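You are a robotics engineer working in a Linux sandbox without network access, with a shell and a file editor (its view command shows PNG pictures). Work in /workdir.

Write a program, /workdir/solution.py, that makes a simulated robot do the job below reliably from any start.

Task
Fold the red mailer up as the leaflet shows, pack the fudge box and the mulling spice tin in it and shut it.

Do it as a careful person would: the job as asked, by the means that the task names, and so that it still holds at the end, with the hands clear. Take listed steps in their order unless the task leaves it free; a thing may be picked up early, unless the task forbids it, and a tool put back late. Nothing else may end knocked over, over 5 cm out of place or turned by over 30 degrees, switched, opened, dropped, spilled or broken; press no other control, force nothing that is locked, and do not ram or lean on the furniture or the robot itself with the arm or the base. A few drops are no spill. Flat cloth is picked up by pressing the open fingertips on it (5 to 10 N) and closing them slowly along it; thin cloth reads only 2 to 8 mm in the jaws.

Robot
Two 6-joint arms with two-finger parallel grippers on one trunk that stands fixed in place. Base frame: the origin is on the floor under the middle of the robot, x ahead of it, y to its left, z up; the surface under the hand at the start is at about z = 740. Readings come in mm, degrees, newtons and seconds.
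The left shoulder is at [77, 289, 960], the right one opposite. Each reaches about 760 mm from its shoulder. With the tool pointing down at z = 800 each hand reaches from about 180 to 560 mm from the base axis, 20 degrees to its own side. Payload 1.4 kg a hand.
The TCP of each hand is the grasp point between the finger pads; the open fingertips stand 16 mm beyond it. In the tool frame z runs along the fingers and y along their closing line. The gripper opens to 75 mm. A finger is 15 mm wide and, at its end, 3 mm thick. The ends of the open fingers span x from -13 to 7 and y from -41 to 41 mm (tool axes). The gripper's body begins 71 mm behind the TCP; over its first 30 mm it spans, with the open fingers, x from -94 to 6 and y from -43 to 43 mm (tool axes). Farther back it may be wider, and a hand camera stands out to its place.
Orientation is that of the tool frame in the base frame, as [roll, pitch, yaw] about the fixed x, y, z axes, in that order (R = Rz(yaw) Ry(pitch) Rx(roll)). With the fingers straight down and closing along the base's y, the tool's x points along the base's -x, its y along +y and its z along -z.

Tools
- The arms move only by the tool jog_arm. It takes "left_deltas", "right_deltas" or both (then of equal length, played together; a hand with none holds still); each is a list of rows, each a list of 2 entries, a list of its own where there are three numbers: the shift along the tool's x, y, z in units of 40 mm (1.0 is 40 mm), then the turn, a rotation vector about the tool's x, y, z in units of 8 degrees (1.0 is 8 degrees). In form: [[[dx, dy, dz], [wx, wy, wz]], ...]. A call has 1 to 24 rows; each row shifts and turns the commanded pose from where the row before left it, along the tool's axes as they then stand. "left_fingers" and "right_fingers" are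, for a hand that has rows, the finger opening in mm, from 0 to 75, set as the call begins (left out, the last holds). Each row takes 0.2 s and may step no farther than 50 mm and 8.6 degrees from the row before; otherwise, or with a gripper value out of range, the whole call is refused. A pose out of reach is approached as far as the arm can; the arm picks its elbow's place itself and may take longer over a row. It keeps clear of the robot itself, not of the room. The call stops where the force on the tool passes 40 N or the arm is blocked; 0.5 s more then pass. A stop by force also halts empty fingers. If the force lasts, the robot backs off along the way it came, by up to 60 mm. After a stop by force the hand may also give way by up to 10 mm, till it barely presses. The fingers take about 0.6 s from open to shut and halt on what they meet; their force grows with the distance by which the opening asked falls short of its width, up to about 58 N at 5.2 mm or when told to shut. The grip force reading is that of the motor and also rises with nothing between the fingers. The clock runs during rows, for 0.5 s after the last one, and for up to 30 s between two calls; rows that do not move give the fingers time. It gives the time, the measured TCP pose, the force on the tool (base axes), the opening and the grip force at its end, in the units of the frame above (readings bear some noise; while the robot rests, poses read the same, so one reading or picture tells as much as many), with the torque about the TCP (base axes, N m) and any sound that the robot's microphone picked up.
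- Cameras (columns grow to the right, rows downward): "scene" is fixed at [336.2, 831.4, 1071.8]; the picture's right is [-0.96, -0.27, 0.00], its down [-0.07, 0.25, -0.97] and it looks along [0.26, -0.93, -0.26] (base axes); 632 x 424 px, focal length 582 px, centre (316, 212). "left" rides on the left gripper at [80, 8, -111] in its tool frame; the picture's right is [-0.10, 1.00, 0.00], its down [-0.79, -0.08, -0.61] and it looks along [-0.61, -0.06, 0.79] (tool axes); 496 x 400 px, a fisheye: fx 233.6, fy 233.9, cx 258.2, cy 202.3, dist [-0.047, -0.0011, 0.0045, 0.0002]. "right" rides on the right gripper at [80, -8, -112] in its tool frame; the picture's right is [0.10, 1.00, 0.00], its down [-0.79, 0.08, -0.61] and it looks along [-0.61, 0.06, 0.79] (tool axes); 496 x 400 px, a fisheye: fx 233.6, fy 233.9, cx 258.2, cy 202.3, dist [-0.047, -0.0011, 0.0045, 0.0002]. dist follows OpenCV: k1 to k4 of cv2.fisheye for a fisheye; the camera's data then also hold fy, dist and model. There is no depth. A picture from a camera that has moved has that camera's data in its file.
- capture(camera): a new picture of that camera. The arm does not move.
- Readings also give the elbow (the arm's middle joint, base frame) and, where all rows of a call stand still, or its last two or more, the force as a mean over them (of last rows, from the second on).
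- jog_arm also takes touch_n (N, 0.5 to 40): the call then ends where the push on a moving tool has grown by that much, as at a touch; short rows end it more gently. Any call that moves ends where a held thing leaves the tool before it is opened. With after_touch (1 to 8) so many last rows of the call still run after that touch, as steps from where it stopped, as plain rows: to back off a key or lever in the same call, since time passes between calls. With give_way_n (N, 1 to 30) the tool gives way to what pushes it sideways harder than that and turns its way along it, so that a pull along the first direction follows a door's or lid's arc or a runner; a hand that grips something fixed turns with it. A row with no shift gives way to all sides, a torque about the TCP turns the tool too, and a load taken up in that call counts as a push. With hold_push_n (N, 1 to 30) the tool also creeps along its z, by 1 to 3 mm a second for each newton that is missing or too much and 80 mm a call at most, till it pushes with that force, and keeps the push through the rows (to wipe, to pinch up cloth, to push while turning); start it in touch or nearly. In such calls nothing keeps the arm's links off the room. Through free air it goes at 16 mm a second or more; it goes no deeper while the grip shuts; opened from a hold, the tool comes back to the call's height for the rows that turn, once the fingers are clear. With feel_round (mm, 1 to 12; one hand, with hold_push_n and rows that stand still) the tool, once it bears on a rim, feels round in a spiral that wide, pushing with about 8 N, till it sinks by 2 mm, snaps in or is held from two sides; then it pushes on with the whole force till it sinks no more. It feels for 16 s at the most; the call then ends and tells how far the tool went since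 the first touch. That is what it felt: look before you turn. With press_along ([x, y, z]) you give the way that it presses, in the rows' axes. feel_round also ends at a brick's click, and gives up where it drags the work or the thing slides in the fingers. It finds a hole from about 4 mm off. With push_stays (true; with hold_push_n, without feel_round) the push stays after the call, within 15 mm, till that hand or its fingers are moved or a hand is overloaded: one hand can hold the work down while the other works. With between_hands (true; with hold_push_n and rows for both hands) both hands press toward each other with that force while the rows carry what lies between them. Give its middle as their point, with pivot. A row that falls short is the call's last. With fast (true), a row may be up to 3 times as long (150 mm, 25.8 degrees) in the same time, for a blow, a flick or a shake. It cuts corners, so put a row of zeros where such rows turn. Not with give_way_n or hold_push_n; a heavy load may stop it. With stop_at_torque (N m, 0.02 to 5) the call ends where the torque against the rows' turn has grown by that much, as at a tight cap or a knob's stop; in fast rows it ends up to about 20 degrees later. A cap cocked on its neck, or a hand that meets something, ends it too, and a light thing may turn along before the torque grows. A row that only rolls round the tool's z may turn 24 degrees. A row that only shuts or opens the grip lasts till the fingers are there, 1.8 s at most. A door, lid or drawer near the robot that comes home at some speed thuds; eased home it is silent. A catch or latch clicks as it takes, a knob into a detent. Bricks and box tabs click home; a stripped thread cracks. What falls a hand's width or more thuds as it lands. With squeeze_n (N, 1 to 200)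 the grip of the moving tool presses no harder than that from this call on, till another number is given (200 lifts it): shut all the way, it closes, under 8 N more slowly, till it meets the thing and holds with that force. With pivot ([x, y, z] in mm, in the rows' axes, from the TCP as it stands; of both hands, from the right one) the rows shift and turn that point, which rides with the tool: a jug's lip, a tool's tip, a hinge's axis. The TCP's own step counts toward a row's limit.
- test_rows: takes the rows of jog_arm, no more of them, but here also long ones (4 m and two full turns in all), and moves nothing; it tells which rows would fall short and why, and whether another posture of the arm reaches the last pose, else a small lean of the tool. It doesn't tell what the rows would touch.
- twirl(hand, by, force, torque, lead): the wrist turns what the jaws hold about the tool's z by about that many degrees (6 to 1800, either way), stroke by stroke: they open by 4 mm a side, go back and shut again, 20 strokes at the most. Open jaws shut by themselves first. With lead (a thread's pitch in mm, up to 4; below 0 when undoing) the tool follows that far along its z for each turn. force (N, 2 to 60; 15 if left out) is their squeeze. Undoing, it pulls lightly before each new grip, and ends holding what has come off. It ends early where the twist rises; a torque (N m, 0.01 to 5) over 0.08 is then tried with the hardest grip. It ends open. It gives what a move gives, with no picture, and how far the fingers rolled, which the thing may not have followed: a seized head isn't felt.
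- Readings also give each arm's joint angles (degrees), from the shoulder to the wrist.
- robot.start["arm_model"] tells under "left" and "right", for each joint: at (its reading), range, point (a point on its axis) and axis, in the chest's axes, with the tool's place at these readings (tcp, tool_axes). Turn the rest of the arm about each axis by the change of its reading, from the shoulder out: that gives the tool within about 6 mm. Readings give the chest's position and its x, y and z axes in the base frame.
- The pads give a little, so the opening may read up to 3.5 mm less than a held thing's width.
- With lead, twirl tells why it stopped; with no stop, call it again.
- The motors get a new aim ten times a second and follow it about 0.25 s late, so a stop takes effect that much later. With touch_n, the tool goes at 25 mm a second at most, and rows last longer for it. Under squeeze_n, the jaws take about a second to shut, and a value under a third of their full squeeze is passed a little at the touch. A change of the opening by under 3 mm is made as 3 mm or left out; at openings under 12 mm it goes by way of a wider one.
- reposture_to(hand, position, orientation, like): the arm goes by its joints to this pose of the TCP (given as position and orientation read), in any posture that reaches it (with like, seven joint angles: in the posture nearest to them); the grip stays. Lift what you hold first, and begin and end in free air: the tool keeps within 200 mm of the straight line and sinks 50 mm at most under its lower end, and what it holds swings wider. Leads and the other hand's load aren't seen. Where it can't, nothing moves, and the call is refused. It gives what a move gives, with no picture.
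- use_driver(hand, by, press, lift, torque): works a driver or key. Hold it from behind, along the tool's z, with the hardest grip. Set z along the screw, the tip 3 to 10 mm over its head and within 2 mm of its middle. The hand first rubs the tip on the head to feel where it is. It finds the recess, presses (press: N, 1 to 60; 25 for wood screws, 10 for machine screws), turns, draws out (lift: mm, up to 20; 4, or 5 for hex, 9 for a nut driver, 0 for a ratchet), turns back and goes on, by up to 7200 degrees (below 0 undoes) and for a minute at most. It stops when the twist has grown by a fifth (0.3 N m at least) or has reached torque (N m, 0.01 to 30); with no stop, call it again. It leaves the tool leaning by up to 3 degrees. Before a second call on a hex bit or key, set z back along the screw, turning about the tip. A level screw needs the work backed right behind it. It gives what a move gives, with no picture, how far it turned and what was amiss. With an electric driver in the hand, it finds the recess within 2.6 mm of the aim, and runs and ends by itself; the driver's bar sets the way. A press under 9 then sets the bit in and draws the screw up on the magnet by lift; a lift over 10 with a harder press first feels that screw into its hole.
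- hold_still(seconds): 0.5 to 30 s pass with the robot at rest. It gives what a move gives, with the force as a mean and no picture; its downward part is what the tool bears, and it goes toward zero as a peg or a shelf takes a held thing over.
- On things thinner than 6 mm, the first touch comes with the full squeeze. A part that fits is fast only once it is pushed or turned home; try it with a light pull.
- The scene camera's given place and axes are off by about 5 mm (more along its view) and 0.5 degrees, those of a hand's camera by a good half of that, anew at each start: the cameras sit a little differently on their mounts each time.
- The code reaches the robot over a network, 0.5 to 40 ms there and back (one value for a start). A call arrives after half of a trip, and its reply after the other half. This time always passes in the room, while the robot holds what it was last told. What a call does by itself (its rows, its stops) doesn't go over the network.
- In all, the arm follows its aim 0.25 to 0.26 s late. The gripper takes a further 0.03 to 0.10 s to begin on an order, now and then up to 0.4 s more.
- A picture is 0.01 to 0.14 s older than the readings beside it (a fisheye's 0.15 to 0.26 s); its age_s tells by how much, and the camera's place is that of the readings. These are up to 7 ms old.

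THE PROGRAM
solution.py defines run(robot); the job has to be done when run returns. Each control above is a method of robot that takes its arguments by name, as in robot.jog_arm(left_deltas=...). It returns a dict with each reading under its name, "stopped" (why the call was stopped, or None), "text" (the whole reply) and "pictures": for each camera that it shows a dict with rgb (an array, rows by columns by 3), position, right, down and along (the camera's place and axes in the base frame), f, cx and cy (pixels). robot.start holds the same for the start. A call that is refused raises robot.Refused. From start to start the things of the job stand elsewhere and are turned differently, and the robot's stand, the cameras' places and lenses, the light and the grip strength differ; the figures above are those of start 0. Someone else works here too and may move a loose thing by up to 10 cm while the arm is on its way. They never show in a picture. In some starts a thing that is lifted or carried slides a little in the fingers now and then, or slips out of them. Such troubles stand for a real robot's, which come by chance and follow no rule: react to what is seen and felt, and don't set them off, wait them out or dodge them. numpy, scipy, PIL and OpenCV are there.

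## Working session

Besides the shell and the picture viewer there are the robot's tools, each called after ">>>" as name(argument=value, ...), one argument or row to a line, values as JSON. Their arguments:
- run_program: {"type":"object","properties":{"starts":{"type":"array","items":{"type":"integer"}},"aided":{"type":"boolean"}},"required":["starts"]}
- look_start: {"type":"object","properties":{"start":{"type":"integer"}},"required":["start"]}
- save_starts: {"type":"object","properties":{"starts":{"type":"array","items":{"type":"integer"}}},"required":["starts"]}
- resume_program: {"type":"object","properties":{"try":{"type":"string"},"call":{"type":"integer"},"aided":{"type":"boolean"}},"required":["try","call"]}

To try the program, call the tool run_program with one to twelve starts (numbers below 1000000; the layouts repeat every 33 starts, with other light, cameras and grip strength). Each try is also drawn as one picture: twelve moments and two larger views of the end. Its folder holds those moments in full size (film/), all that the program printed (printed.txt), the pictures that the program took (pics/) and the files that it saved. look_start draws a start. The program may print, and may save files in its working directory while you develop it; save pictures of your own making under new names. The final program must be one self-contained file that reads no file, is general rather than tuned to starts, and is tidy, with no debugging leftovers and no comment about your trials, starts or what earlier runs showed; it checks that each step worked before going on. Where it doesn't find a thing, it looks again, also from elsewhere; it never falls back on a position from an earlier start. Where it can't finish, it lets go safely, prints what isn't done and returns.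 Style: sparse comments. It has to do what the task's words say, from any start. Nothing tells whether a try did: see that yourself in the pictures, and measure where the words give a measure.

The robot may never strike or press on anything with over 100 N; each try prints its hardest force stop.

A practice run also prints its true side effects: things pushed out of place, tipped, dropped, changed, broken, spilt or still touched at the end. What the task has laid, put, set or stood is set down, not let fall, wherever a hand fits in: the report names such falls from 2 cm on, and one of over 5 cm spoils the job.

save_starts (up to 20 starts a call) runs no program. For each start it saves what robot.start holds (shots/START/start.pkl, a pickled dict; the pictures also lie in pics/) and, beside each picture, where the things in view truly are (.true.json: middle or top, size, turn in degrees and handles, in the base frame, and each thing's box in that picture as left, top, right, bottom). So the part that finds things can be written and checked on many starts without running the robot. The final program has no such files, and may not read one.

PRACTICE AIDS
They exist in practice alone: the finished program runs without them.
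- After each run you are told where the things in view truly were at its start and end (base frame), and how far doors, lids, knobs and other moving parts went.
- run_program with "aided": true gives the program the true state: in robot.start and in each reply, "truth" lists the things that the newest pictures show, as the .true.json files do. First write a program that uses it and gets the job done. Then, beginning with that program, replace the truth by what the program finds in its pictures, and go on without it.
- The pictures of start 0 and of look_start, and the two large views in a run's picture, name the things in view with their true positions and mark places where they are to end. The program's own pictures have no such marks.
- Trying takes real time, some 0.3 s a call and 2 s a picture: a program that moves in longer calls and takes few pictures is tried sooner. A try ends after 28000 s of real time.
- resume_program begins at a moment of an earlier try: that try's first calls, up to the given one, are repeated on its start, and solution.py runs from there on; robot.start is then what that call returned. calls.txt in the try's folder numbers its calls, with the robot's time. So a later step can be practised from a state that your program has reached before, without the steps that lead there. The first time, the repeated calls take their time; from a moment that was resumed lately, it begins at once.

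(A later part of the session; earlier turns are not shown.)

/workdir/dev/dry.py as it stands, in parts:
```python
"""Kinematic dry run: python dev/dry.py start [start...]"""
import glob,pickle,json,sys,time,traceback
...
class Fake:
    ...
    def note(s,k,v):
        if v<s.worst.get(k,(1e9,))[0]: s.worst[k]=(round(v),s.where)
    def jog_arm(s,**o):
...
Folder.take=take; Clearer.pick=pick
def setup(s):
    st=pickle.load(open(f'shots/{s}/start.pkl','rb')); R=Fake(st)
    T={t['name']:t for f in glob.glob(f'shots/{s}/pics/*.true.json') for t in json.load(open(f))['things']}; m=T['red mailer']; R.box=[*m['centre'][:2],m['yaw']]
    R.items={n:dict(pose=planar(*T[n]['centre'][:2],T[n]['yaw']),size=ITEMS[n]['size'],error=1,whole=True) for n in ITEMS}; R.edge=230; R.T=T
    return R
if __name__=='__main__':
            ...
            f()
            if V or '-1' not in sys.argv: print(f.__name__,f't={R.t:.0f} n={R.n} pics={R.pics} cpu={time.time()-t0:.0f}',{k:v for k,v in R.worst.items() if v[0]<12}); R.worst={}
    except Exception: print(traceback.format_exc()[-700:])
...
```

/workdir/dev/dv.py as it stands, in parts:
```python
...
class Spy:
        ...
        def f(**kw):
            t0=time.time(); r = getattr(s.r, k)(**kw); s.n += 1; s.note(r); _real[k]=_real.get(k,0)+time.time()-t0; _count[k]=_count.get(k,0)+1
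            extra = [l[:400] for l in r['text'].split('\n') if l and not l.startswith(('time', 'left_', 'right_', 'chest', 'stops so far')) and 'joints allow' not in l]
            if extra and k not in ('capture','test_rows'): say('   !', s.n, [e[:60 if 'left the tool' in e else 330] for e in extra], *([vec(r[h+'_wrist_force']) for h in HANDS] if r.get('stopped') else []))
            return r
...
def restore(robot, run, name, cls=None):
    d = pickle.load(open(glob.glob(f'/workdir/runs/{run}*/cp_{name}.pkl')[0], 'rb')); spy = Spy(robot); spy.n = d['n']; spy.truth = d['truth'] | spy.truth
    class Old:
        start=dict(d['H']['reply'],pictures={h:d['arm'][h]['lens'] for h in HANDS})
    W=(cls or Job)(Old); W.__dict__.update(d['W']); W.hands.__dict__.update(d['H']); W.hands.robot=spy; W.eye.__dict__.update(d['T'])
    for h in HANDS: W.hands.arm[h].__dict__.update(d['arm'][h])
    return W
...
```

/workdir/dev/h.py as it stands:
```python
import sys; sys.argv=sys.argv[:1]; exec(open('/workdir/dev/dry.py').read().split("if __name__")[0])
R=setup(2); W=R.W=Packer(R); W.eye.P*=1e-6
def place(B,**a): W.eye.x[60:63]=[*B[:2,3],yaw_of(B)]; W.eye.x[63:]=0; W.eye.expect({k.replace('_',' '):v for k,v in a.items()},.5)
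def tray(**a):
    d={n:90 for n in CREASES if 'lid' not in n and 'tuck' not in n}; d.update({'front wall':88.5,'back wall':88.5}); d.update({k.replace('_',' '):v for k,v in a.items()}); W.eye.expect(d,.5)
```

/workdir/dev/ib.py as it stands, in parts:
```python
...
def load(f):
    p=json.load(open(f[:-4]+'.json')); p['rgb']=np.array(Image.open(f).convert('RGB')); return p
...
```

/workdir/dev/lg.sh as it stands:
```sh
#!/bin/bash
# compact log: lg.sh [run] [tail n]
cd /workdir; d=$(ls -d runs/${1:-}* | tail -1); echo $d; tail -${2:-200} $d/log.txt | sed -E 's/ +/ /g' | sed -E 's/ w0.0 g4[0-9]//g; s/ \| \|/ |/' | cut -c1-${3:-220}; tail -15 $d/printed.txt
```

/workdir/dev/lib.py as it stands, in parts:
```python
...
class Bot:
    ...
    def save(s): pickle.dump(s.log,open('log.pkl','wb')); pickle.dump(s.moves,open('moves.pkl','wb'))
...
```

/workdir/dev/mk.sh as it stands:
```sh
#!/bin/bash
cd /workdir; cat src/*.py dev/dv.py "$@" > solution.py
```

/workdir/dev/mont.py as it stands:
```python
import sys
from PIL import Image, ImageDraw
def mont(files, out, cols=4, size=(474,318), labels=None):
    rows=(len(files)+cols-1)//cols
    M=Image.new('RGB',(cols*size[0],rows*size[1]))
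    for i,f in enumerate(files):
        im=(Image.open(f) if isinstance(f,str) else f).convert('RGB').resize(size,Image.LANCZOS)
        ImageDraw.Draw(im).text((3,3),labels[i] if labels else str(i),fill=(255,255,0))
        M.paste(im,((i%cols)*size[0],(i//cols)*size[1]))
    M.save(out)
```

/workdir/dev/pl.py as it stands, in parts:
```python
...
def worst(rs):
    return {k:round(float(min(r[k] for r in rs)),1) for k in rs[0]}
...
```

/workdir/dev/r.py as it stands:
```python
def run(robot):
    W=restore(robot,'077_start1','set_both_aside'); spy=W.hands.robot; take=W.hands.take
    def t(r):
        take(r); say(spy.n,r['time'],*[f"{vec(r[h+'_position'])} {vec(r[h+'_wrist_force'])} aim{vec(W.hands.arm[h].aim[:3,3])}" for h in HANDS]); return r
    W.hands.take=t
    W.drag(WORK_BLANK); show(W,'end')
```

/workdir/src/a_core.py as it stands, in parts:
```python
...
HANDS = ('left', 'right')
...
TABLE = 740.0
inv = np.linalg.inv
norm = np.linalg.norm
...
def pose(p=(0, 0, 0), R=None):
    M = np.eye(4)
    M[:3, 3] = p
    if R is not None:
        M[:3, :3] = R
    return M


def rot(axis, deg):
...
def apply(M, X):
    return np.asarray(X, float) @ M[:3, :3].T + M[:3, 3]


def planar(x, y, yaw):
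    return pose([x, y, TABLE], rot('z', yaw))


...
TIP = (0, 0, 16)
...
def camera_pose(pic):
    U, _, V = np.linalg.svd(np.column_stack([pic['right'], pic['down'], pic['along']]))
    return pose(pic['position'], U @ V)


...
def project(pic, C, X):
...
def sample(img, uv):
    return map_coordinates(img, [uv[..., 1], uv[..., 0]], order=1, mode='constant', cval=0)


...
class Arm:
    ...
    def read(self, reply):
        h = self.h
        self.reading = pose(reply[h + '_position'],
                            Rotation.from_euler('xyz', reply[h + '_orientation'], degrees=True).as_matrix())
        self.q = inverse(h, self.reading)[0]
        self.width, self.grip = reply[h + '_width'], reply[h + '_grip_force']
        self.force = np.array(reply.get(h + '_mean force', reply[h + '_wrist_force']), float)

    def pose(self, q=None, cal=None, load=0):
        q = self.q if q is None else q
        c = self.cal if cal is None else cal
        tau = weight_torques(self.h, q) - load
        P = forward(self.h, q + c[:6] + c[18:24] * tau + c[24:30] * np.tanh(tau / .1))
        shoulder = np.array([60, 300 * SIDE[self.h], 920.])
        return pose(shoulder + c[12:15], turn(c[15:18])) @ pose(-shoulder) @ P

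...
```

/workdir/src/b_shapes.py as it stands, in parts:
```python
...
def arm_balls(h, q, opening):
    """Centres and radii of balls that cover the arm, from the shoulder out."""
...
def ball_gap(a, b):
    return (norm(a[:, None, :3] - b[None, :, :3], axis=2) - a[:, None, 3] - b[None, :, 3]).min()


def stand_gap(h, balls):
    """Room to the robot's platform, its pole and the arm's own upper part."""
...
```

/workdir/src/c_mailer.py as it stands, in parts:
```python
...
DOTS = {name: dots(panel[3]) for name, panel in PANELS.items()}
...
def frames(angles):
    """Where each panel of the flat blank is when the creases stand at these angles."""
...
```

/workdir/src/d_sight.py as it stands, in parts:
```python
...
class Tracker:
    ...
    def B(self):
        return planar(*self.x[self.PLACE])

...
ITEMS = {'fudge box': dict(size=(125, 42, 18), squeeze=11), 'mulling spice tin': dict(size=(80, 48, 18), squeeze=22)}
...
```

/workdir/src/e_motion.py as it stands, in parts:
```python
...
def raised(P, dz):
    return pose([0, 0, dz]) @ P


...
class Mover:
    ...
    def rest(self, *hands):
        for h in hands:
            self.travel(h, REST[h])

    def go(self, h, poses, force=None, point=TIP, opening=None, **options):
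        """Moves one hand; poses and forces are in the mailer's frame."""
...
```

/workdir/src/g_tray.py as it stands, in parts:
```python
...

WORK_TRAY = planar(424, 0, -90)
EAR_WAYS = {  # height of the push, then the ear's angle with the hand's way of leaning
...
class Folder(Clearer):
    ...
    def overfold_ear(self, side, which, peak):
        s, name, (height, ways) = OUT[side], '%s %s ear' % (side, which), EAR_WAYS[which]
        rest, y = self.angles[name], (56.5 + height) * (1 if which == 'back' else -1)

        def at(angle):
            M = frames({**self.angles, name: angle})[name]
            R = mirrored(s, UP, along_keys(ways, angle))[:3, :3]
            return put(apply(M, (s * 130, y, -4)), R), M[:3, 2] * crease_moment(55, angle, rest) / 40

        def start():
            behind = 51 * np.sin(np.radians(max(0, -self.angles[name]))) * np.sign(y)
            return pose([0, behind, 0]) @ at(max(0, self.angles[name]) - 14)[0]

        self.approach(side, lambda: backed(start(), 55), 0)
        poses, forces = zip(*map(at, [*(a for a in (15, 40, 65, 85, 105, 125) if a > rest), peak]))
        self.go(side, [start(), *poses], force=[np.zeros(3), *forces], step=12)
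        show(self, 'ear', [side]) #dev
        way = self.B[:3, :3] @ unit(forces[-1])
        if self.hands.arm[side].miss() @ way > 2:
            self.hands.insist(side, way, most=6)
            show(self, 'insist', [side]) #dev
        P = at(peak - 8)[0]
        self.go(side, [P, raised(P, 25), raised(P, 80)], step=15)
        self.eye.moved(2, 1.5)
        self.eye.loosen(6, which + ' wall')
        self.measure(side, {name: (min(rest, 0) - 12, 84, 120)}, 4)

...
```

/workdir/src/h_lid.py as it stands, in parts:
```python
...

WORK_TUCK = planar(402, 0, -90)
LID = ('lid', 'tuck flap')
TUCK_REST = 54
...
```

>>> resume_program(
  try="077_start1",
  call=38,
  aided=true,
)

```text
start 1: the program ran to its end; ended at 76 s after 3 calls; force stops 0; side effects: none; picture: runs/079_start1/film.png
truly, at the start (base frame, mm): red mailer middle [428.0, 37.0, 741.0], turned -15.0 degrees; fudge box middle [311.0, 364.0, 749.0], turned -174.0 degrees; red mailer inside top [429.0, 41.0, 743.0], turned -15.0 degrees; mulling spice tin middle [390.0, -237.0, 749.0], turned -66.0 degrees; red mailer left lid wing middle [373.0, 233.0, 741.0], turned to 0.0 degrees (shut 90.0, open 0.0); red mailer left back ear middle [340.0, 151.0, 741.0], turned to 0.0 degrees (shut 90.0, open 0.0); red mailer left front ear middle [294.0, -16.0, 741.0], turned to -0.0 degrees (shut 90.0, open 0.0); red mailer front wall middle [405.0, -48.0, 741.0], turned to 0.0 degrees (shut 90.0, open 0.0); red mailer left outer wall middle [307.0, 70.0, 741.0], turned to -0.0 degrees (shut 90.0, open 0.0); red mailer lid middle [474.0, 205.0, 741.0], turned to -0.0 degrees (shut 90.0, open 0.0); red mailer left wall top middle [274.0, 79.0, 741.0], turned to 0.0 degrees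 (shut 90.0, open 0.0); red mailer back wall middle [451.0, 122.0, 741.0], turned to -0.0 degrees (shut 90.0, open 0.0); red mailer left inner wall middle [241.0, 88.0, 741.0], turned to 0.0 degrees (shut 90.0, open 0.0); red mailer tuck flap middle [496.0, 285.0, 741.0], turned to -0.0 degrees (shut 90.0, open 0.0); red mailer right front ear middle [516.0, -77.0, 741.0], turned to -0.0 degrees (shut 90.0, open 0.0); red mailer right lid wing middle [576.0, 178.0, 741.0], turned to 0.0 degrees (shut 90.0, open 0.0)
truly, at the end (base frame, mm): red mailer middle [428.0, 37.0, 741.0], turned -15.0 degrees; fudge box middle [405.0, 482.0, 749.0], turned -180.0 degrees; red mailer inside top [429.0, 41.0, 743.0], turned -15.0 degrees; mulling spice tin middle [405.0, -482.0, 749.0], turned -1.0 degrees; red mailer left outer wall middle [307.0, 70.0, 741.0], turned to -0.0 degrees (shut 90.0, open 0.0); red mailer right front ear middle [516.0, -77.0, 741.0], turned to -0.0 degrees (shut 90.0, open 0.0); red mailer left wall top middle [274.0, 79.0, 741.0], turned to 0.0 degrees (shut 90.0, open 0.0); red mailer left back ear middle [340.0, 151.0, 741.0], turned to 0.0 degrees (shut 90.0, open 0.0); red mailer left inner wall middle [241.0, 88.0, 741.0], turned to 0.0 degrees (shut 90.0, open 0.0); red mailer left front ear middle [294.0, -16.0, 741.0], turned to -0.0 degrees (shut 90.0, open 0.0); red mailer back wall middle [451.0, 122.0, 741.0], turned to -0.0 degrees (shut 90.0, open 0.0); red mailer right wall top middle [582.0, -5.0, 741.0], turned to 0.0 degrees (shut 90.0, open 0.0); red mailer right outer wall middle [549.0, 4.0, 741.0], turned to -0.0 degrees (shut 90.0, open 0.0); red mailer front wall middle [405.0, -48.0, 741.0], turned to 0.0 degrees (shut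 90.0, open 0.0); red mailer right inner wall middle [615.0, -14.0, 741.0], turned to 0.0 degrees (shut 90.0, open 0.0); red mailer left lid wing middle [373.0, 233.0, 741.0], turned to 0.0 degrees (shut 90.0, open 0.0)
truly, parts that move: red mailer left lid wing turns from 90 (shut) to 0 (open) degrees: 0 at the start, 0 to 0 on the way, 0 at the end; red mailer left back ear turns from 90 (shut) to 0 (open) degrees: 0 at the start, 0 to 0 on the way, 0 at the end; red mailer left front ear turns from 90 (shut) to 0 (open) degrees: -0 at the start, -0 to -0 on the way, -0 at the end; red mailer front wall turns from 90 (shut) to 0 (open) degrees: 0 at the start, 0 to 0 on the way, 0 at the end; red mailer left outer wall turns from 90 (shut) to 0 (open) degrees: -0 at the start, -0 to -0 on the way, -0 at the end; red mailer lid turns from 90 (shut) to 0 (open) degrees: -0 at the start, -0 to -0 on the way, -0 at the end; red mailer left wall top turns from 90 (shut) to 0 (open) degrees: 0 at the start, 0 to 0 on the way, 0 at the end; red mailer back wall turns from 90 (shut) to 0 (open) degrees: -0 at the start, -0 to -0 on the way, -0 at the end
```

```bash
cd /workdir; dev/lg.sh "" 30 400
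```

```text
runs/079_start1
drag [114 86] [-114 -86] 12 of 13
48 72.8 [332 76 806] [-2 0 0] aim[332 78 798] [295 -375 932] [0 -1 0] aim[296 -373 935]
49 75.6 [332 76 806] [-1 1 0] aim[332 78 798] [533 -125 799] [0 0 0] aim[532 -114 799]
[50] look r BAD 3/120/126 s0 | [56.1 -2.2 -112.4]
[50] look r BAD 19/118/144 s62 | [56.1 -2.2 -112.4]
[50] look r LOST 78/74/160 s17 | [56.1 -2.2 -112.4]
[50] end l:[111 89 50] e[-3 3 2] r:[-120 -90 44] e[-6 -4 -4] | [56.1 -2.2 -112.4]
```

```bash
cd /workdir; sed -i "s#glob.glob(f'/workdir/runs/{run}\*/cp_{name}.pkl')\[0\]#sorted(glob.glob(f'/workdir/runs/{run}*/cp_{name}.pkl'),key=len)[0]#" dev/dv.py; grep -n "cp_{name}" dev/dv.py | cut -c1-150; dev/mk.sh dev/r.py
```

```text
80:    pickle.dump(dict(W=skip(W.__dict__,'hands','eye'),H=skip(H.__dict__,'robot','arm'),arm={h:a.__dict__ for h,a in H.arm.items()},T=skip(W.eye.__d
83:    d = pickle.load(open(sorted(glob.glob(f'/workdir/runs/{run}*/cp_{name}.pkl'),key=len)[0], 'rb')); spy = Spy(robot); spy.n = d['n']; spy.truth =
```

>>> resume_program(
  try="077_start1",
  call=38,
  aided=true,
)

```text
start 1: the program ran to its end; ended at 86 s after 10 calls; force stops 0; side effects: none; picture: runs/080_start1/film.png
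truly, at the start (base frame, mm): red mailer middle [428.0, 37.0, 741.0], turned -15.0 degrees; fudge box middle [311.0, 364.0, 749.0], turned -174.0 degrees; red mailer inside top [429.0, 41.0, 743.0], turned -15.0 degrees; mulling spice tin middle [390.0, -237.0, 749.0], turned -66.0 degrees; red mailer left lid wing middle [373.0, 233.0, 741.0], turned to 0.0 degrees (shut 90.0, open 0.0); red mailer left back ear middle [340.0, 151.0, 741.0], turned to 0.0 degrees (shut 90.0, open 0.0); red mailer left front ear middle [294.0, -16.0, 741.0], turned to -0.0 degrees (shut 90.0, open 0.0); red mailer front wall middle [405.0, -48.0, 741.0], turned to 0.0 degrees (shut 90.0, open 0.0); red mailer left outer wall middle [307.0, 70.0, 741.0], turned to -0.0 degrees (shut 90.0, open 0.0); red mailer lid middle [474.0, 205.0, 741.0], turned to -0.0 degrees (shut 90.0, open 0.0); red mailer left wall top middle [274.0, 79.0, 741.0], turned to 0.0 degrees (shut 90.0, open 0.0); red mailer back wall middle [451.0, 122.0, 741.0], turned to -0.0 degrees (shut 90.0, open 0.0); red mailer left inner wall middle [241.0, 88.0, 741.0], turned to 0.0 degrees (shut 90.0, open 0.0); red mailer tuck flap middle [496.0, 285.0, 741.0], turned to -0.0 degrees (shut 90.0, open 0.0); red mailer right front ear middle [516.0, -77.0, 741.0], turned to -0.0 degrees (shut 90.0, open 0.0); red mailer right lid wing middle [576.0, 178.0, 741.0], turned to 0.0 degrees (shut 90.0, open 0.0)
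truly, at the end (base frame, mm): red mailer middle [389.0, -116.0, 742.0], turned -2.0 degrees; fudge box middle [405.0, 482.0, 749.0], turned -180.0 degrees; red mailer inside top [389.0, -112.0, 743.0], turned -2.0 degrees; mulling spice tin middle [405.0, -482.0, 749.0], turned -1.0 degrees; red mailer right front ear middle [502.0, -206.0, 742.0], turned to -0.0 degrees (shut 90.0, open 0.0); red mailer left lid wing middle [289.0, 61.0, 742.0], turned to -0.1 degrees (shut 90.0, open 0.0); red mailer left back ear middle [277.0, -26.0, 742.0], turned to 0.0 degrees (shut 90.0, open 0.0); red mailer right outer wall middle [514.0, -120.0, 742.0], turned to 0.0 degrees (shut 90.0, open 0.0); red mailer front wall middle [387.0, -204.0, 742.0], turned to -0.1 degrees (shut 90.0, open 0.0); red mailer right wall top middle [549.0, -121.0, 742.0], turned to 0.0 degrees (shut 90.0, open 0.0); red mailer lid middle [394.0, 58.0, 742.0], turned to 0.1 degrees (shut 90.0, open 0.0); red mailer back wall middle [392.0, -28.0, 742.0], turned to 0.0 degrees (shut 90.0, open 0.0); red mailer left outer wall middle [264.0, -113.0, 742.0], turned to -0.0 degrees (shut 90.0, open 0.0); red mailer right inner wall middle [583.0, -122.0, 742.0], turned to 0.0 degrees (shut 90.0, open 0.0); red mailer left wall top middle [230.0, -112.0, 742.0], turned to 0.0 degrees (shut 90.0, open 0.0); red mailer left inner wall middle [195.0, -111.0, 742.0], turned to 0.0 degrees (shut 90.0, open 0.0)
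truly, parts that move: red mailer left lid wing turns from 90 (shut) to 0 (open) degrees: 0 at the start, -0.1 to 0 on the way, -0.1 at the end; red mailer left back ear turns from 90 (shut) to 0 (open) degrees: 0 at the start, 0 to 0 on the way, 0 at the end; red mailer left front ear turns from 90 (shut) to 0 (open) degrees: -0 at the start, -0 to -0 on the way, -0 at the end; red mailer front wall turns from 90 (shut) to 0 (open) degrees: 0 at the start, -0.1 to 0 on the way, -0.1 at the end; red mailer left outer wall turns from 90 (shut) to 0 (open) degrees: -0 at the start, -0 to -0 on the way, -0 at the end; red mailer lid turns from 90 (shut) to 0 (open) degrees: -0 at the start, -0 to 0.1 on the way, 0.1 at the end; red mailer left wall top turns from 90 (shut) to 0 (open) degrees: 0 at the start, 0 to 0 on the way, 0 at the end; red mailer back wall turns from 90 (shut) to 0 (open) degrees: -0 at the start, -0 to -0 on the way, 0 at the end
```

```bash
cd /workdir; dev/lg.sh "" 30 400
```

```text
runs/080_start1
drag [-106 185] [114 -86] 9 of 9
39 72.2 [373 243 806] [-1 -0 0] aim[376 242 802] [295 -375 932] [0 -1 0] aim[291 -373 933]
40 75.1 [373 243 806] [-1 1 0] aim[376 242 802] [512 -67 813] [-2 -1 0] aim[512 -63 810]
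[41] look r ok 186/1/216 s4 d[-1.1 -1.2 -0.6 -0.1 -0.2 -0.1] | [0.3 2.0 0.3]
42 76.8 [374 245 759] [0 -1 4] aim[370 246 753] [509 -67 769] [1 -0 2] aim[506 -68 759]
43 77.9 [374 245 758] [0 0 12] aim[372 245 739] [508 -66 766] [0 -1 10] aim[471 -84 723]
44 83.3 [270 27 758] [1 6 7] aim[259 -1 742] [502 -233 759] [0 3 8] aim[478 -259 731]
45 84.0 [270 27 758] [2 6 8] aim[259 -1 742] [502 -234 759] [0 4 9] aim[478 -259 731]
46 86.0 [274 31 860] [0 1 0] aim[276 29 865] [502 -231 860] [-0 0 0] aim[504 -229 869]
[47] look r ok 163/0/168 s10 d[-36.6 1.9 4.6 -0.1 4.9 -5.0] | [0.4 1.3 0.3]
[48] look l ok 257/4/285 s2 d[-0.4 0.0 1.0 0.1 0.0 0.1] | [0.5 1.1 0.3]
[48] end l:[-124 138 103] e[1 1 1] r:[114 -117 99] e[-1 -1 -1] | [0.5 1.1 0.3]
```

```bash
cd /workdir; awk '/CHECKPOINT fold_right_ears/,/CHECKPOINT fold_left_ears/' runs/077_start1/log.txt | sed -E 's/ +/ /g' | cut -c1-200; echo; awk '/CHECKPOINT lift_front_wall/,/CHECKPOINT fold_back_wall/' runs/077_start1/log.txt | sed -E 's/ +/ /g' | cut -c1-190;  echo; awk '/CHECKPOINT lift_front_wall/,/CHECKPOINT fold_back_wall/' runs/077_start3/log.txt | sed -E 's/ +/ /g' | cut -c1-190 | grep -v "b1[345]"
```

```text
CHECKPOINT fold_right_ears 077_start1 177 t=322 cpu=23 {'cap': (38, 28), 'jog': (137, 452), 'rep': (2, 2)} [424 -3 -90] B=80 F=86 lbe=-37 L=-12 rbe=88 rfe=90
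[183] look r ok 282/5/299 s4 d[0.1 -0.6 -1.8 -0.1 0.2 0.0] lbe=-38~0(-33) | [0.2 2.8 0.1]
[185] look r ok 240/11/287 s1 d[-0.1 0.2 -0.1 0.0 0.0 -0.1] lbe=-38~0(-33) | [0.4 2.5 0.1]
[187] took r:[40 -65 35] e[0 0 -2] w2.4 g29 | F=77 lbe=-33 | [0.2 1.0 0.0]
[188] held r:[40 -61 37] e[0 -2 -1] f[0 0 -6] w2.4 g29 | F=86 | [0.9 -0.5 -0.2]
 ! 189 ['the left forearm leant on something, up to 5 N']
[190] look l ok 236/7/264 s6 d[0.3 0.8 -3.5 -0.5 0.1 0.1] lbe=-38~0(-33) | [-1.2 -0.4 0.3]
 ! 191 ['the left forearm leant on something, up to 9 N']
[192] ear l:[-47 47 31] e[9 10 7] f[1 3 -1] w0.0 g44 | B=67 lbe=160 | [-1.2 -0.3 0.3]
[195] look l ok 351/10/383 s6 d[-0.8 0.1 0.9 0.2 -0.1 0.1] lbe=85~1(84) | [-0.2 -0.3 0.1]
[197] look l ok 271/6/295 s8 d[0.1 0.4 0.2 -0.2 0.2 -0.1] | [-0.6 0.4 0.2]
[198] ear l:[-53 -44 38] e[4 -8 0] f[1 -3 0] w0.0 g45 | lbe=84 lfe=172 | [-0.5 0.1 0.3]
[200] look l ok 270/6/281 s1 d[0.5 0.3 0.0 0.2 -0.2 0.2] lfe=89~1(90) | [-0.2 -0.6 -0.1]
CHECKPOINT fold_left_ears 077_start1 200 t=368 cpu=26 {'cap': (44, 33), 'jog': (154, 543), 'rep': (2, 2)} [424 -3 -90] B=67 F=87 lbe=84 lfe=90 L=-12? rbe=88 rfe=90

CHECKPOINT lift_front_wall 077_start1 82 t=142 cpu=11 {'cap': (22, 16), 'jog': (58, 161), 'rep': (2, 2)} [381 -155 3] F=41
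[84] look r ok 137/1/140 s7 d[1.8 -0.7 -1.9 0.1 0.1 -0.2] | [2.9 3.4 0.4]
[92] pinched r:[106 48 4] e[2 1 0] f[0 0 -20] w71.2 g13 | | [2.8 3.4 0.4]
[93] rolled r:[102 41 -5] e[-3 -7 -9] f[0 0 -20] w44.8 | B=4 L=-2 | [2.9 4.0 0.4]
[99] look l ok 189/2/221 s6 d[0.6 -0.6 3.4 -0.1 -0.2 -0.1] B=6~0(6) | [2.3 0.6 0.3]
[103] look r BAD 53/70/138 s19 | [2.1 0.7 0.3] tilt5
[103] look r BAD 95/39/139 s3 F=35~4(35) B=0~4(6) | [2.1 0.7 0.3] tilt5
[103] look r ok 102/32/141 s4 d[3.9 -0.2 -0.5 0.1 -0.5 0.4] F=47~3(35) B=0~1(6) | [0.3 4.6 -0.4] tilt5
[107] pinched r:[104 49 5] e[0 2 0] f[0 0 -20] w71.2 g9 | F=35 | [0.4 4.5 -0.4]
[108] rolled r:[100 51 0] e[-5 2 -4] f[0 0 -20] w56.0 g12 | B=57 rbe=5 | [-0.5 0.9 -0.6]
[114] look l ok 144/18/209 s14 d[2.5 -1.0 4.7 0.3 0.9 0.0] B=21~0(21) | [0.6 1.3 0.2]
[116] look l ok 132/0/253 s1 d[0.1 -0.9 -0.5 0.0 0.1 0.0] | [0.5 1.2 0.2]
[118] b127 l:[-4 20 50] e[-4 -5 -1] f[0 -5 -4] w0.0 r:[7 -34 5] e[-1 2 1] f[0 0 -21] w0.0 g43 | B=130 L=1 rbe=0 | [0.4 1.1 0.2]
[119] b139=137 l:[-4 14 44] e[-4 -3 2] f[0 -5 -6] w0.0 r:[7 -34 5] e[-1 2 1] f[0 0 -21] w0.0 g43 | B=139 lbe=-8 rbe=-8 | [0.4 1.2 0.2]
[120] b146=142 l:[-3 10 40] e[-3 -2 3] f[0 -8 -12] w0.0 r:[7 -33 4] e[-1 3 1] f[0 0 -21] w0.0 g43 | B=144 lbe=-21 L=-6 rbe=-21 | [0.3 1.1 0.2]
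[121] b151=147 l:[-3 7 37] e[-3 -2 3] f[0 -9 -17] w0.0 r:[7 -33 4] e[-1 3 1] f[0 0 -21] w0.0 g43 | B=150 lbe=-37 L=-14 rbe=-37 | [0.4 1.1 0.2]
[122] b154=155 l:[-3 2 29] e[-3 -5 -2] f[0 -10 -20] w0.0 r:[7 -33 4] e[-1 3 1] f[0 0 -21] w0.0 g43 | B=160 lbe=-72 L=-30 rbe=-72 | [0.4 1.2 0.2]
[123] b156=157 l:[-3 1 28] e[-3 -5 -1] f[0 -10 -23] w0.0 r:[7 -33 4] e[-1 3 1] f[0 0 -21] w0.0 g43 | lbe=-78 L=-32 rbe=-78 | [0.4 1.1 0.2]
[128] look r ok 202/0/218 s4 d[-4.7 1.5 1.9 0.0 0.2 -0.1] B=87~1(87) lbe=-38~1(-38) rbe=-37~7(-38) | [4.3 -0.8 0.3]
[130] look r ok 235/6/310 s9 d[-0.2 0.2 1.7 -0.3 0.0 0.0] rbe=-38~1(-38) | [4.7 -0.1 0.3]
CHECKPOINT fold_back_wall 077_start1 130 t=238 cpu=18 {'cap': (29, 21), 'jog': (99, 300), 'rep': (2, 2)} [370 -156 3] B=87 F=35 lbe=-38 L=-12 rbe=-38

CHECKPOINT lift_front_wall 077_start3 96 t=166 cpu=12 {'cap': (27, 20), 'jog': (69, 187)} [372 -154 2] F=35
[98] look r ok 135/0/138 s5 d[-1.3 0.3 0.0 0.0 -0.2 0.2] | [0.2 2.0 0.6]
[106] pinched r:[106 50 8] e[2 2 4] f[0 0 -20] w68.3 g9 | | [0.5 4.0 0.8]
[107] rolled r:[105 39 -5] e[0 -10 -9] f[0 0 -20] w27.4 | | [0.9 5.5 0.7]
[113] look l ok 183/6/213 s9 d[4.3 0.5 0.3 0.2 0.4 0.0] B=0~0(-0) | [-0.2 4.4 0.7]
[117] look r ok 133/0/136 s3 d[0.3 -0.8 -0.5 0.1 0.0 0.0] | [-0.8 4.5 0.7]
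[125] pinched r:[105 48 7] e[1 1 3] f[0 0 -20] w70.3 g12 | | [-0.7 5.6 0.8]
[126] rolled r:[105 42 1] e[-1 -6 -3] f[0 0 -20] w48.4 | B=2 | [-0.3 5.8 0.8]
[132] look l ok 182/3/209 s4 d[-0.7 0.6 1.4 0.1 -0.2 0.0] F=31~2(35) B=3~0(2) | [0.1 4.3 0.5]
[136] look r ok 132/3/136 s27 d[0.2 -0.4 0.1 0.1 0.0 0.3] | [-0.5 4.9 0.4] tilt2
[144] pinched r:[106 50 7] e[2 2 3] f[0 0 -20] w68.9 g8 | | [-0.5 6.1 0.5]
[145] rolled r:[105 50 5] e[-1 0 1] f[0 0 -20] w59.9 g14 | B=55 rbe=11 ro=2 | [0.2 5.5 0.2] tilt2
[151] look l ok 174/8/204 s3 d[-1.5 1.1 3.7 0.0 0.3 -0.1] B=18~0(18) | [-1.3 3.8 0.6]
[153] look l ok 118/2/242 s3 d[0.7 0.4 0.1 0.3 0.2 -0.2] | [-1.7 3.7 0.4]
[155] b127 l:[-2 22 48] e[-2 -3 -2] f[0 -5 -4] w0.0 g43 r:[1 -33 8] e[-2 3 5] f[0 0 -21] w0.0 g39 | B=130 rbe=-0 ro=0 | [-1.6 3.8 0.4]
[164] look r ok 181/3/245 s3 d[-0.5 5.1 3.8 0.4 0.2 -0.4] B=83~1(83) lbe=-32~2(-32) rbe=-31~6(-32) | [2.4 1.5 1.1]
[166] look r ok 168/2/178 s10 d[-1.3 0.2 0.3 -0.1 -0.4 -0.1] rbe=-32~1(-32) | [3.4 0.6 0.8]
CHECKPOINT fold_back_wall 077_start3 166 t=296 cpu=18 {'cap': (36, 26), 'jog': (130, 368)} [364 -155 2] B=83 F=35 lbe=-32 L=-9 rbe=-32
```

```bash
cd /workdir; cat > dev/t51.py <<'E'
exec(open('/workdir/dev/h.py').read())
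for run,n in (('077_start1',190),('077_start0',None),('077_start7',None)):
    if n is None:
        L=open(f'runs/{run}/log.txt').read().split('CHECKPOINT fold_right_ears')[1]; n=int(re.search(r'\[(\d+)\] look l',L)[1])
    d=pickle.load(open(f'runs/{run}/L{n}.pkl','rb')); W.eye.x=d['x']; a=d['arms']['left']; q=a['q']; b=arm_balls('left',q,0)
    print(run,n,'q',q,'tip',apply(inv(W.B)@a['goal'],TIP),'B',d['x'][60:63]); print(' balls',b[6:16]-[0,0,TABLE,0])
    for name,M in frames(W.angles).items():
        X=apply(W.B@M,DOTS[name]); g=ball_gap(b[6:16],np.c_[X,0*X[:,0]])
        if g<60: print('  ',name,round(g))
    print('  items',{k:np.round(v['centre']) for k,v in d['truth'].items() if k in ITEMS}, 'stand',stand_gap('left',b))
E
python dev/t51.py; ls runs/077_start1/film
```

```text
077_start1 190 q [ -4.  76.  43.  64.  27. -10.] tip [-176.  104.   41.] B [424.  -2. -90.]
 balls [[335. 321. 283.  36.]
 [376. 325. 272.  36.]
 [416. 328. 261.  36.]
 [457. 331. 250.  36.]
 [497. 334. 238.  36.]
 [537. 337. 227.  36.]
 [578. 340. 216.  36.]
 [623. 344. 214.  35.]
 [637. 345. 176.  35.]
 [651. 346. 138.  35.]]
  items {'fudge box': array([405., 482., 749.]), 'mulling spice tin': array([ 405., -482.,  749.])} stand 101.72622903138515
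077_start0 204 q [-5. 71. 57. 53. 26. -9.] tip [-176.   99.   40.] B [427.   1. -89.]
 balls [[329. 322. 307.  36.]
 [367. 325. 289.  36.]
 [405. 328. 272.  36.]
 [443. 331. 255.  36.]
 [481. 334. 237.  36.]
 [519. 337. 220.  36.]
 [558. 340. 202.  36.]
 [602. 343. 201.  35.]
 [618. 345. 164.  35.]
 [633. 346. 127.  35.]]
  items {'fudge box': array([408., 475., 749.]), 'mulling spice tin': array([ 392., -485.,  749.])} stand 125.57189165804735
077_start7 206 q [-4. 75. 48. 59. 26. -9.] tip [-176.  102.   41.] B [426.  -2. -90.]
 balls [[334. 318. 290.  36.]
 [374. 320. 276.  36.]
 [414. 323. 263.  36.]
 [453. 325. 250.  36.]
 [493. 328. 236.  36.]
 [533. 330. 223.  36.]
 [573. 333. 210.  36.]
 [618. 336. 208.  35.]
 [633. 337. 171.  35.]
 [649. 338. 134.  35.]]
  items {'fudge box': array([412., 479., 749.]), 'mulling spice tin': array([ 412., -482.,  749.])} stand 111.7022339556298
00_0s.png
01_30s.png
02_70s.png
03_96s.png
04_126s.png
05_177s.png
06_231s.png
07_322s.png
08_399s.png
09_496s.png
10_691s.png
11_742s.png
```

```bash
cd /workdir; grep -n "leaf" dev/*.py | grep -v "^dev/dry" | cut -c1-200 | head; python - <<'E'
import sys,glob,json; sys.path.insert(0,'dev')
from mont import mont
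from PIL import Image
print({t['name'] for s in range(33) for f in glob.glob(f'shots/{s}/pics/*.true.json') for t in json.load(open(f))['things'] if 'mailer' not in t['name']})
fs=['runs/077_start1/film/07_322s.png','runs/077_start1/L190_ok.jpg','runs/077_start1/pics/000_scene.png']
mont([Image.open(f) for f in fs],'dev/a.png',3,(520,380),[f[-14:] for f in fs])
E
```

```text
dev/e26.py:7:        P=put(p,lean(-15,75)); say(inverse('left',P)); W.travel('left',P,75); snap(H,'left','leaf%d'%i)
{'fudge box', 'mulling spice tin'}
```

View /workdir/dev/a.png

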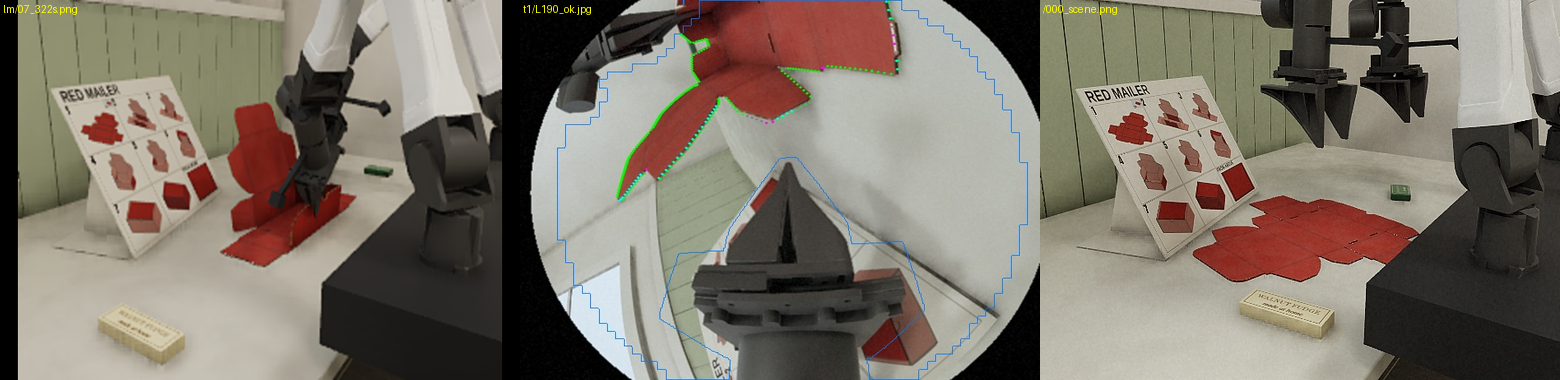

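```bash
cd /workdir; python - <<'E'
from PIL import Image
im=Image.open('shots/1/pics/000_scene.png') if __import__('os').path.exists('shots/1/pics/000_scene.png') else Image.open('runs/077_start1/pics/000_scene.png')
im.crop((30,70,290,310)).resize((1040,960),Image.LANCZOS).save('dev/a.png')
E
ls shots/1/pics
```

```text
000_left.json
000_left.png
000_left.true.json
000_right.json
000_right.png
000_right.true.json
000_scene.json
000_scene.png
000_scene.true.json
```

View /workdir/dev/a.png

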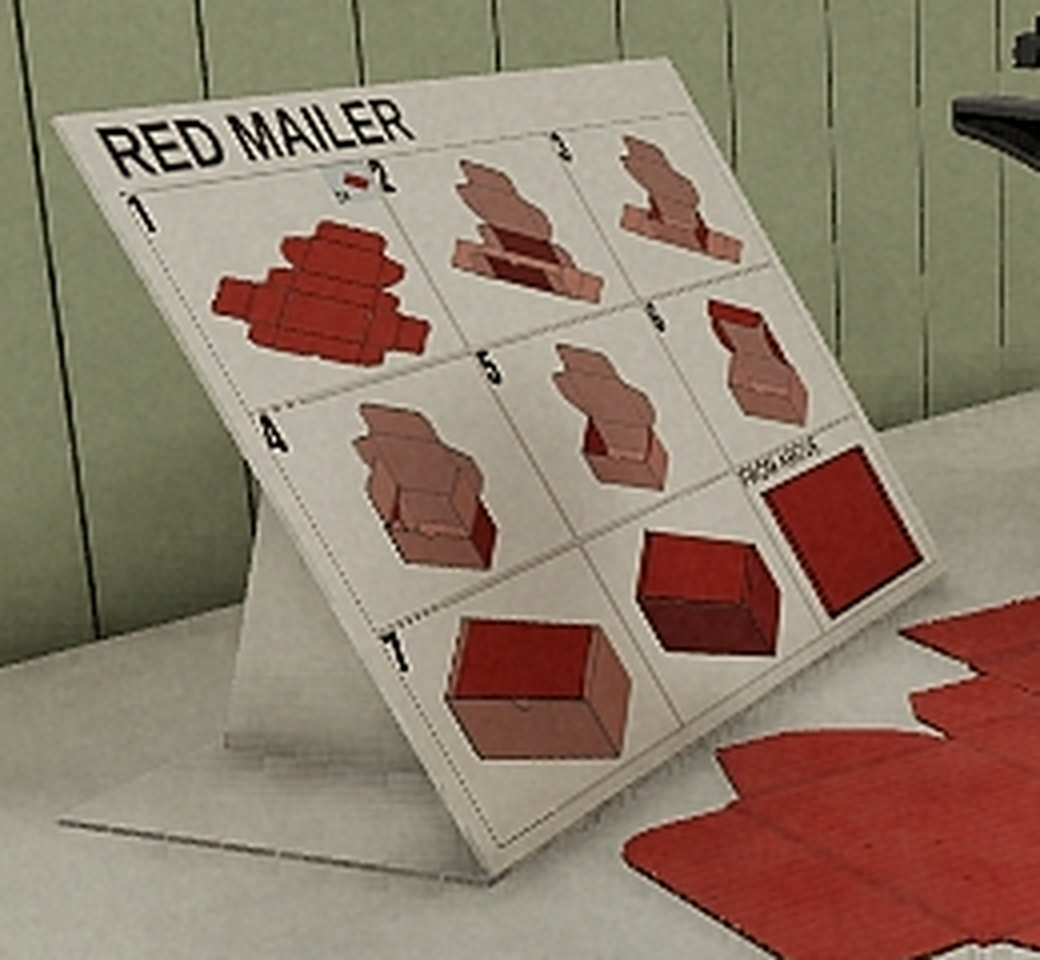

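```bash
cd /workdir; cat > dev/leaf.py <<'E'
exec(open('/workdir/dev/ib.py').read().split("if __name__")[0])
import pickle
pic=load('shots/1/pics/000_scene.png'); C=camera_pose(pic)
uv=np.array([(55,117),(667,57),(945,570),(492,878)])/4+[30,70]-.375
def corners(v,w,h,t):
    return np.array([[h*np.sin(t),w/2,h*np.cos(t)],[h*np.sin(t),-w/2,h*np.cos(t)],[0,-w/2,0],[0,w/2,0]])@rot('z',v[2]).T+[v[0],v[1],TABLE]
o=least_squares(lambda v:(project(pic,C,corners(v[:3],*v[3:]))-uv).ravel(),[650,100,0,300,250,.5]); print(o.x,np.degrees(o.x[5]),o.cost); shape=o.x[3:]
S=np.float32([[0,0],[400,0],[400,330],[0,330]]); T=cv2.warpPerspective(pic['rgb'],cv2.getPerspectiveTransform(np.float32(uv),S),(400,330),flags=cv2.INTER_CUBIC).astype(np.float32)
red=lambda im:cv2.GaussianBlur((im[...,0]-im[...,1])/(im[...,0]+im[...,1]+15),(0,0),1)
t=cv2.resize(red(T),(40,33),interpolation=cv2.INTER_AREA); gy,gx=np.mgrid[:33,:40]; a=(gx.ravel()+.5)/40; b=(gy.ravel()+.5)/33; t=t.ravel()-t.mean()
out={}
for s in range(33):
    pics=[load(f'shots/{s}/pics/000_{c}.png') for c in ('scene',)]; ims=[red(p['rgb'].astype(np.float32)) for p in pics]
    def score(v,ims=ims):
        K=corners(v,*shape); X=K[0]+a[:,None]*(K[1]-K[0])+b[:,None]*(K[3]-K[0]); r=0
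        for p,im in zip(pics,ims):
            w=sample(im,project(p,camera_pose(p),X)); w=w-w.mean(); r+=w@t/(norm(w)+1e-6)/norm(t)
        return -r
    soft=[cv2.GaussianBlur(i,(0,0),3) for i in ims]
    G=sorted(((score([x,y,yaw],soft),x,y,yaw) for x in range(600,860,20) for y in range(-330,340,22) for yaw in (np.degrees(np.arctan2(y,x)),0)))[:8]
    from scipy.optimize import minimize
    best=min((minimize(score,g[1:],method='Nelder-Mead',options=dict(initial_simplex=np.array(g[1:])+np.r_[np.zeros((1,3)),np.diag([12,12,5])],xatol=.5)) for g in G),key=lambda o:o.fun)
    K=corners(best.x,*shape); out[s]=K; print(s,'%.2f'%-best.fun,best.x.round(),'feet',K[3,:2].round(),K[2,:2].round())
pickle.dump(out,open('dev/leaf.pkl','wb'))
E
time python dev/leaf.py
```

```text
[682.4  88.7  17.1 452.4 313.5   0.5] 29.274442379334726 1.0747384582879886
0 0.90 [795.  70.  -2.] feet [805. 296.] [ 786. -156.]
1 1.00 [683.  89.  17.] feet [618. 305.] [ 749. -128.]
2 0.94 [ 716. -103.   -5.] feet [736. 122.] [ 697. -329.]
3 0.98 [758. -16.   4.] feet [744. 210.] [ 772. -242.]
4 0.97 [725. 153.  19.] feet [651. 366.] [800. -61.]
5 0.53 [789. -79. -12.] feet [835. 143.] [ 742. -300.]
6 0.90 [651.  21.  13.] feet [601. 242.] [ 701. -199.]
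7 0.93 [693.  55.   7.] feet [664. 279.] [ 722. -169.]
8 0.96 [732. -61.  -2.] feet [740. 165.] [ 724. -287.]
9 0.95 [677. -96.  -3.] feet [688. 130.] [ 666. -322.]
10 0.95 [710. -11.   1.] feet [705. 215.] [ 715. -237.]
11 0.60 [ 803. -117.    9.] feet [769. 107.] [ 837. -340.]
12 0.81 [688.  -0.  -5.] feet [710. 225.] [ 667. -225.]
13 0.93 [727. -10.   6.] feet [704. 215.] [ 750. -235.]
14 0.93 [ 755. -173.   11.] feet [712.  49.] [ 797. -395.]
15 0.96 [775. -53.  14.] feet [722. 166.] [ 829. -273.]
16 0.98 [708. -77. -13.] feet [759. 143.] [ 656. -297.]
17 0.90 [710. -37.  -1.] feet [713. 189.] [ 707. -264.]
18 0.93 [772.  -5.  -5.] feet [790. 220.] [ 753. -231.]
19 0.72 [657.  44.  -3.] feet [670. 270.] [ 644. -182.]
20 0.78 [850.  22.  11.] feet [808. 244.] [ 892. -200.]
21 0.99 [665.  69.   0.] feet [665. 295.] [ 665. -158.]
22 0.89 [708. 134.   9.] feet [674. 357.] [742. -90.]
23 0.89 [715.   6.   7.] feet [687. 230.] [ 744. -219.]
24 0.95 [714. 178.  -3.] feet [728. 404.] [701. -48.]
25 0.96 [ 683. -137.  -13.] feet [734.  83.] [ 631. -358.]
26 0.98 [ 802. -152.    1.] feet [799.  74.] [ 805. -378.]
27 0.98 [ 738. -199.    9.] feet [702.  24.] [ 774. -422.]
28 0.95 [831.   3.   9.] feet [795. 226.] [ 867. -221.]
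29 0.83 [789.  80.   8.] feet [758. 304.] [ 820. -144.]
30 0.91 [ 771. -170.    5.] feet [752.  56.] [ 790. -395.]
31 0.98 [ 702. -133.   -3.] feet [715.  93.] [ 690. -359.]
32 0.98 [709. -29.  -4.] feet [725. 197.] [ 693. -254.]
real	0m6.023s
user	0m6.031s
sys	0m0.076s
```

```bash
cd /workdir; python - <<'E'
s=open('dev/dry.py').read()
s=s.replace("R.edge=230; R.T=T\n","R.edge=230; R.T=T; R.leaf=leaf_points([s])\n")
s=s.replace("def setup(s):","""def leaf_points(ss):
    K=pickle.load(open('dev/leaf.pkl','rb')); b,a=[m.reshape(-1,1) for m in np.mgrid[0:1:22j,0:1:31j]]
    X=np.vstack([K[s][0]+a*(K[s][1]-K[s][0])+b*(K[s][3]-K[s][0]) for s in ss]); return np.c_[X,0*X[:,0]]
def setup(s):""")
s=s.replace("            f()\n","            if f.__name__=='lift_front_wall': R.leaf=leaf_points([1,4,6,19,21,25])\n            f()\n")
s=s.replace("if v<s.worst.get(k,(1e9,))[0]: s.worst[k]=(round(v),s.where)","k+=' '+s.where*('leaf' in k and '-1' not in sys.argv)\n        if v<s.worst.get(k,(1e9,))[0]: s.worst[k]=(round(v),s.where)")
s=s.replace("v[0]<12}","v[0]<(25 if 'leaf' in k else 12)}")
open('dev/dry.py','w').write(s)
E
time python dev/dry.py 2 2>&1 | cut -c1-420
```

```text
start 2 [394.  55. -88.]
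survey t=27 n=9 pics=9 cpu=1 {'joint ': (9, 'survey:63')}
set_both_aside t=60 n=27 pics=9 cpu=2 {}
    drag [-114   86] [190   0] 8 of 8
    drag [-114   86] [190   0] 13 of 13
    drag [106 185] [-114  -86] 3 of 3
lay_out_blank t=97 n=47 pics=18 cpu=3 {'arms ': (11, 'drag:236')}
lift_front_wall t=134 n=71 pics=24 cpu=9 {}
fold_back_wall t=179 n=96 pics=28 cpu=14 {'joint ': (11, 'overfold_back_wall:122'), 'stand ': (10, 'lift_back_wall:102')}
fold_front_wall t=198 n=110 pics=31 cpu=17 {}
fold_right_ears t=250 n=133 pics=37 cpu=23 {'arms ': (-17, 'overfold_ear:266')}
fold_left_ears t=290 n=150 pics=42 cpu=27 {'arms ': (-17, 'overfold_ear:266'), 'leaf overfold_ear:257': (17, 'overfold_ear:257'), 'leaf overfold_ear:259': (8, 'overfold_ear:259')}
fold_left_side t=338 n=181 pics=46 cpu=33 {'leaf right_back_wall:286': (19, 'right_back_wall:286'), 'leaf right_back_wall:287': (14, 'right_back_wall:287'), 'leaf right_back_wall:290': (13, 'right_back_wall:290'), 'leaf get_under_side:298': (24, 'get_under_side:298')}
fold_right_side t=392 n=216 pics=50 cpu=39 {}
pack_both t=441 n=238 pics=52 cpu=44 {}
fold_tuck t=466 n=248 pics=54 cpu=46 {'joint ': (10, 'fold_tuck:97')}
    travel left lack 4 ends 12 23
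fold_wings t=554 n=299 pics=59 cpu=58 {'joint ': (7, 'overfold_wing:119')}
    travel right lack 1 ends 28 5
shut t=592 n=322 pics=66 cpu=63 {}
real	1m3.825s
user	0m56.592s
sys	0m7.535s
```

```bash
cd /workdir; cat > dev/t52.py <<'E'
import sys; X=[float(a) for a in sys.argv[1:]]
exec(open('/workdir/dev/h.py').read())
R.leaf=leaf_points([1,4,6,19,21,25]); W.eye.look=lambda *a,**k:True; W.inspect=lambda *a,**k:None
for x in X:
    WORK_TRAY=planar(x,0,-90); W.holding.clear(); W.locked.clear(); W.rest(*HANDS); R.worst={}
    place(WORK_TRAY,front_wall=78,back_wall=80,lid=-12,left_back_ear=-38,right_back_ear=-38); print('x',x)
    for f in (W.fold_right_ears,W.fold_left_ears,W.fold_left_side,W.fold_right_side):
        f(); print('  ',f.__name__,{k:v for k,v in R.worst.items() if v[0]<(25 if 'leaf' in k else 14)}); R.worst={}
E
python dev/t52.py 424 400 2>&1 | cut -c1-400
```

```text
x 424.0
    travel right lack 0 ends 59 4
   fold_right_ears {'joint ': (13, 'overfold_ear:257'), 'arms ': (-18, 'overfold_ear:266'), 'leaf overfold_ear:257': (20, 'overfold_ear:257'), 'leaf overfold_ear:259': (21, 'overfold_ear:259')}
   fold_left_ears {'joint ': (13, 'overfold_ear:257'), 'arms ': (-18, 'overfold_ear:266'), 'leaf overfold_ear:257': (9, 'overfold_ear:257'), 'leaf overfold_ear:259': (0, 'overfold_ear:259')}
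   fold_left_side {'leaf right_back_wall:286': (16, 'right_back_wall:286'), 'leaf right_back_wall:287': (11, 'right_back_wall:287'), 'leaf right_back_wall:290': (13, 'right_back_wall:290'), 'leaf get_under_side:298': (24, 'get_under_side:298')}
   fold_right_side {}
x 400.0
   fold_right_ears {'arms ': (-18, 'overfold_ear:266')}
   fold_left_ears {'arms ': (-18, 'overfold_ear:266'), 'leaf overfold_ear:259': (17, 'overfold_ear:259')}
   fold_left_side {}
   fold_right_side {}
```

```bash
cd /workdir; python - <<'E'
s=open('src/g_tray.py').read()
s=s.replace("WORK_TRAY = planar(424, 0, -90)","WORK_TRAY = planar(404, 0, -90)")
s=s.replace("self.go(side, [P, raised(P, 25), raised(P, 80)], step=15)","self.go(side, [P, raised(P, 25), pose([s * 30, 0, 80]) @ P], step=15)")
open('src/g_tray.py','w').write(s)
s=open('src/h_lid.py').read()
s=s.replace("WORK_TUCK = planar(402, 0, -90)\n","").replace("WORK_TUCK","WORK_TRAY")
open('src/h_lid.py','w').write(s)
s=open('dev/dry.py').read()
s=s.replace("s.where*('leaf' in k and","s.where*(('leaf' in k or 'arms' in k) and")
open('dev/dry.py','w').write(s)
E
python dev/t52.py 404 2>&1 | cut -c1-400
```

```text
x 404.0
    travel right lack 0 ends 59 4
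   fold_right_ears {'arms overfold_ear:259': (1, 'overfold_ear:259'), 'arms overfold_ear:266': (-14, 'overfold_ear:266')}
   fold_left_ears {'leaf overfold_ear:259': (14, 'overfold_ear:259'), 'arms overfold_ear:259': (1, 'overfold_ear:259'), 'arms overfold_ear:266': (-14, 'overfold_ear:266')}
   fold_left_side {}
   fold_right_side {}
```

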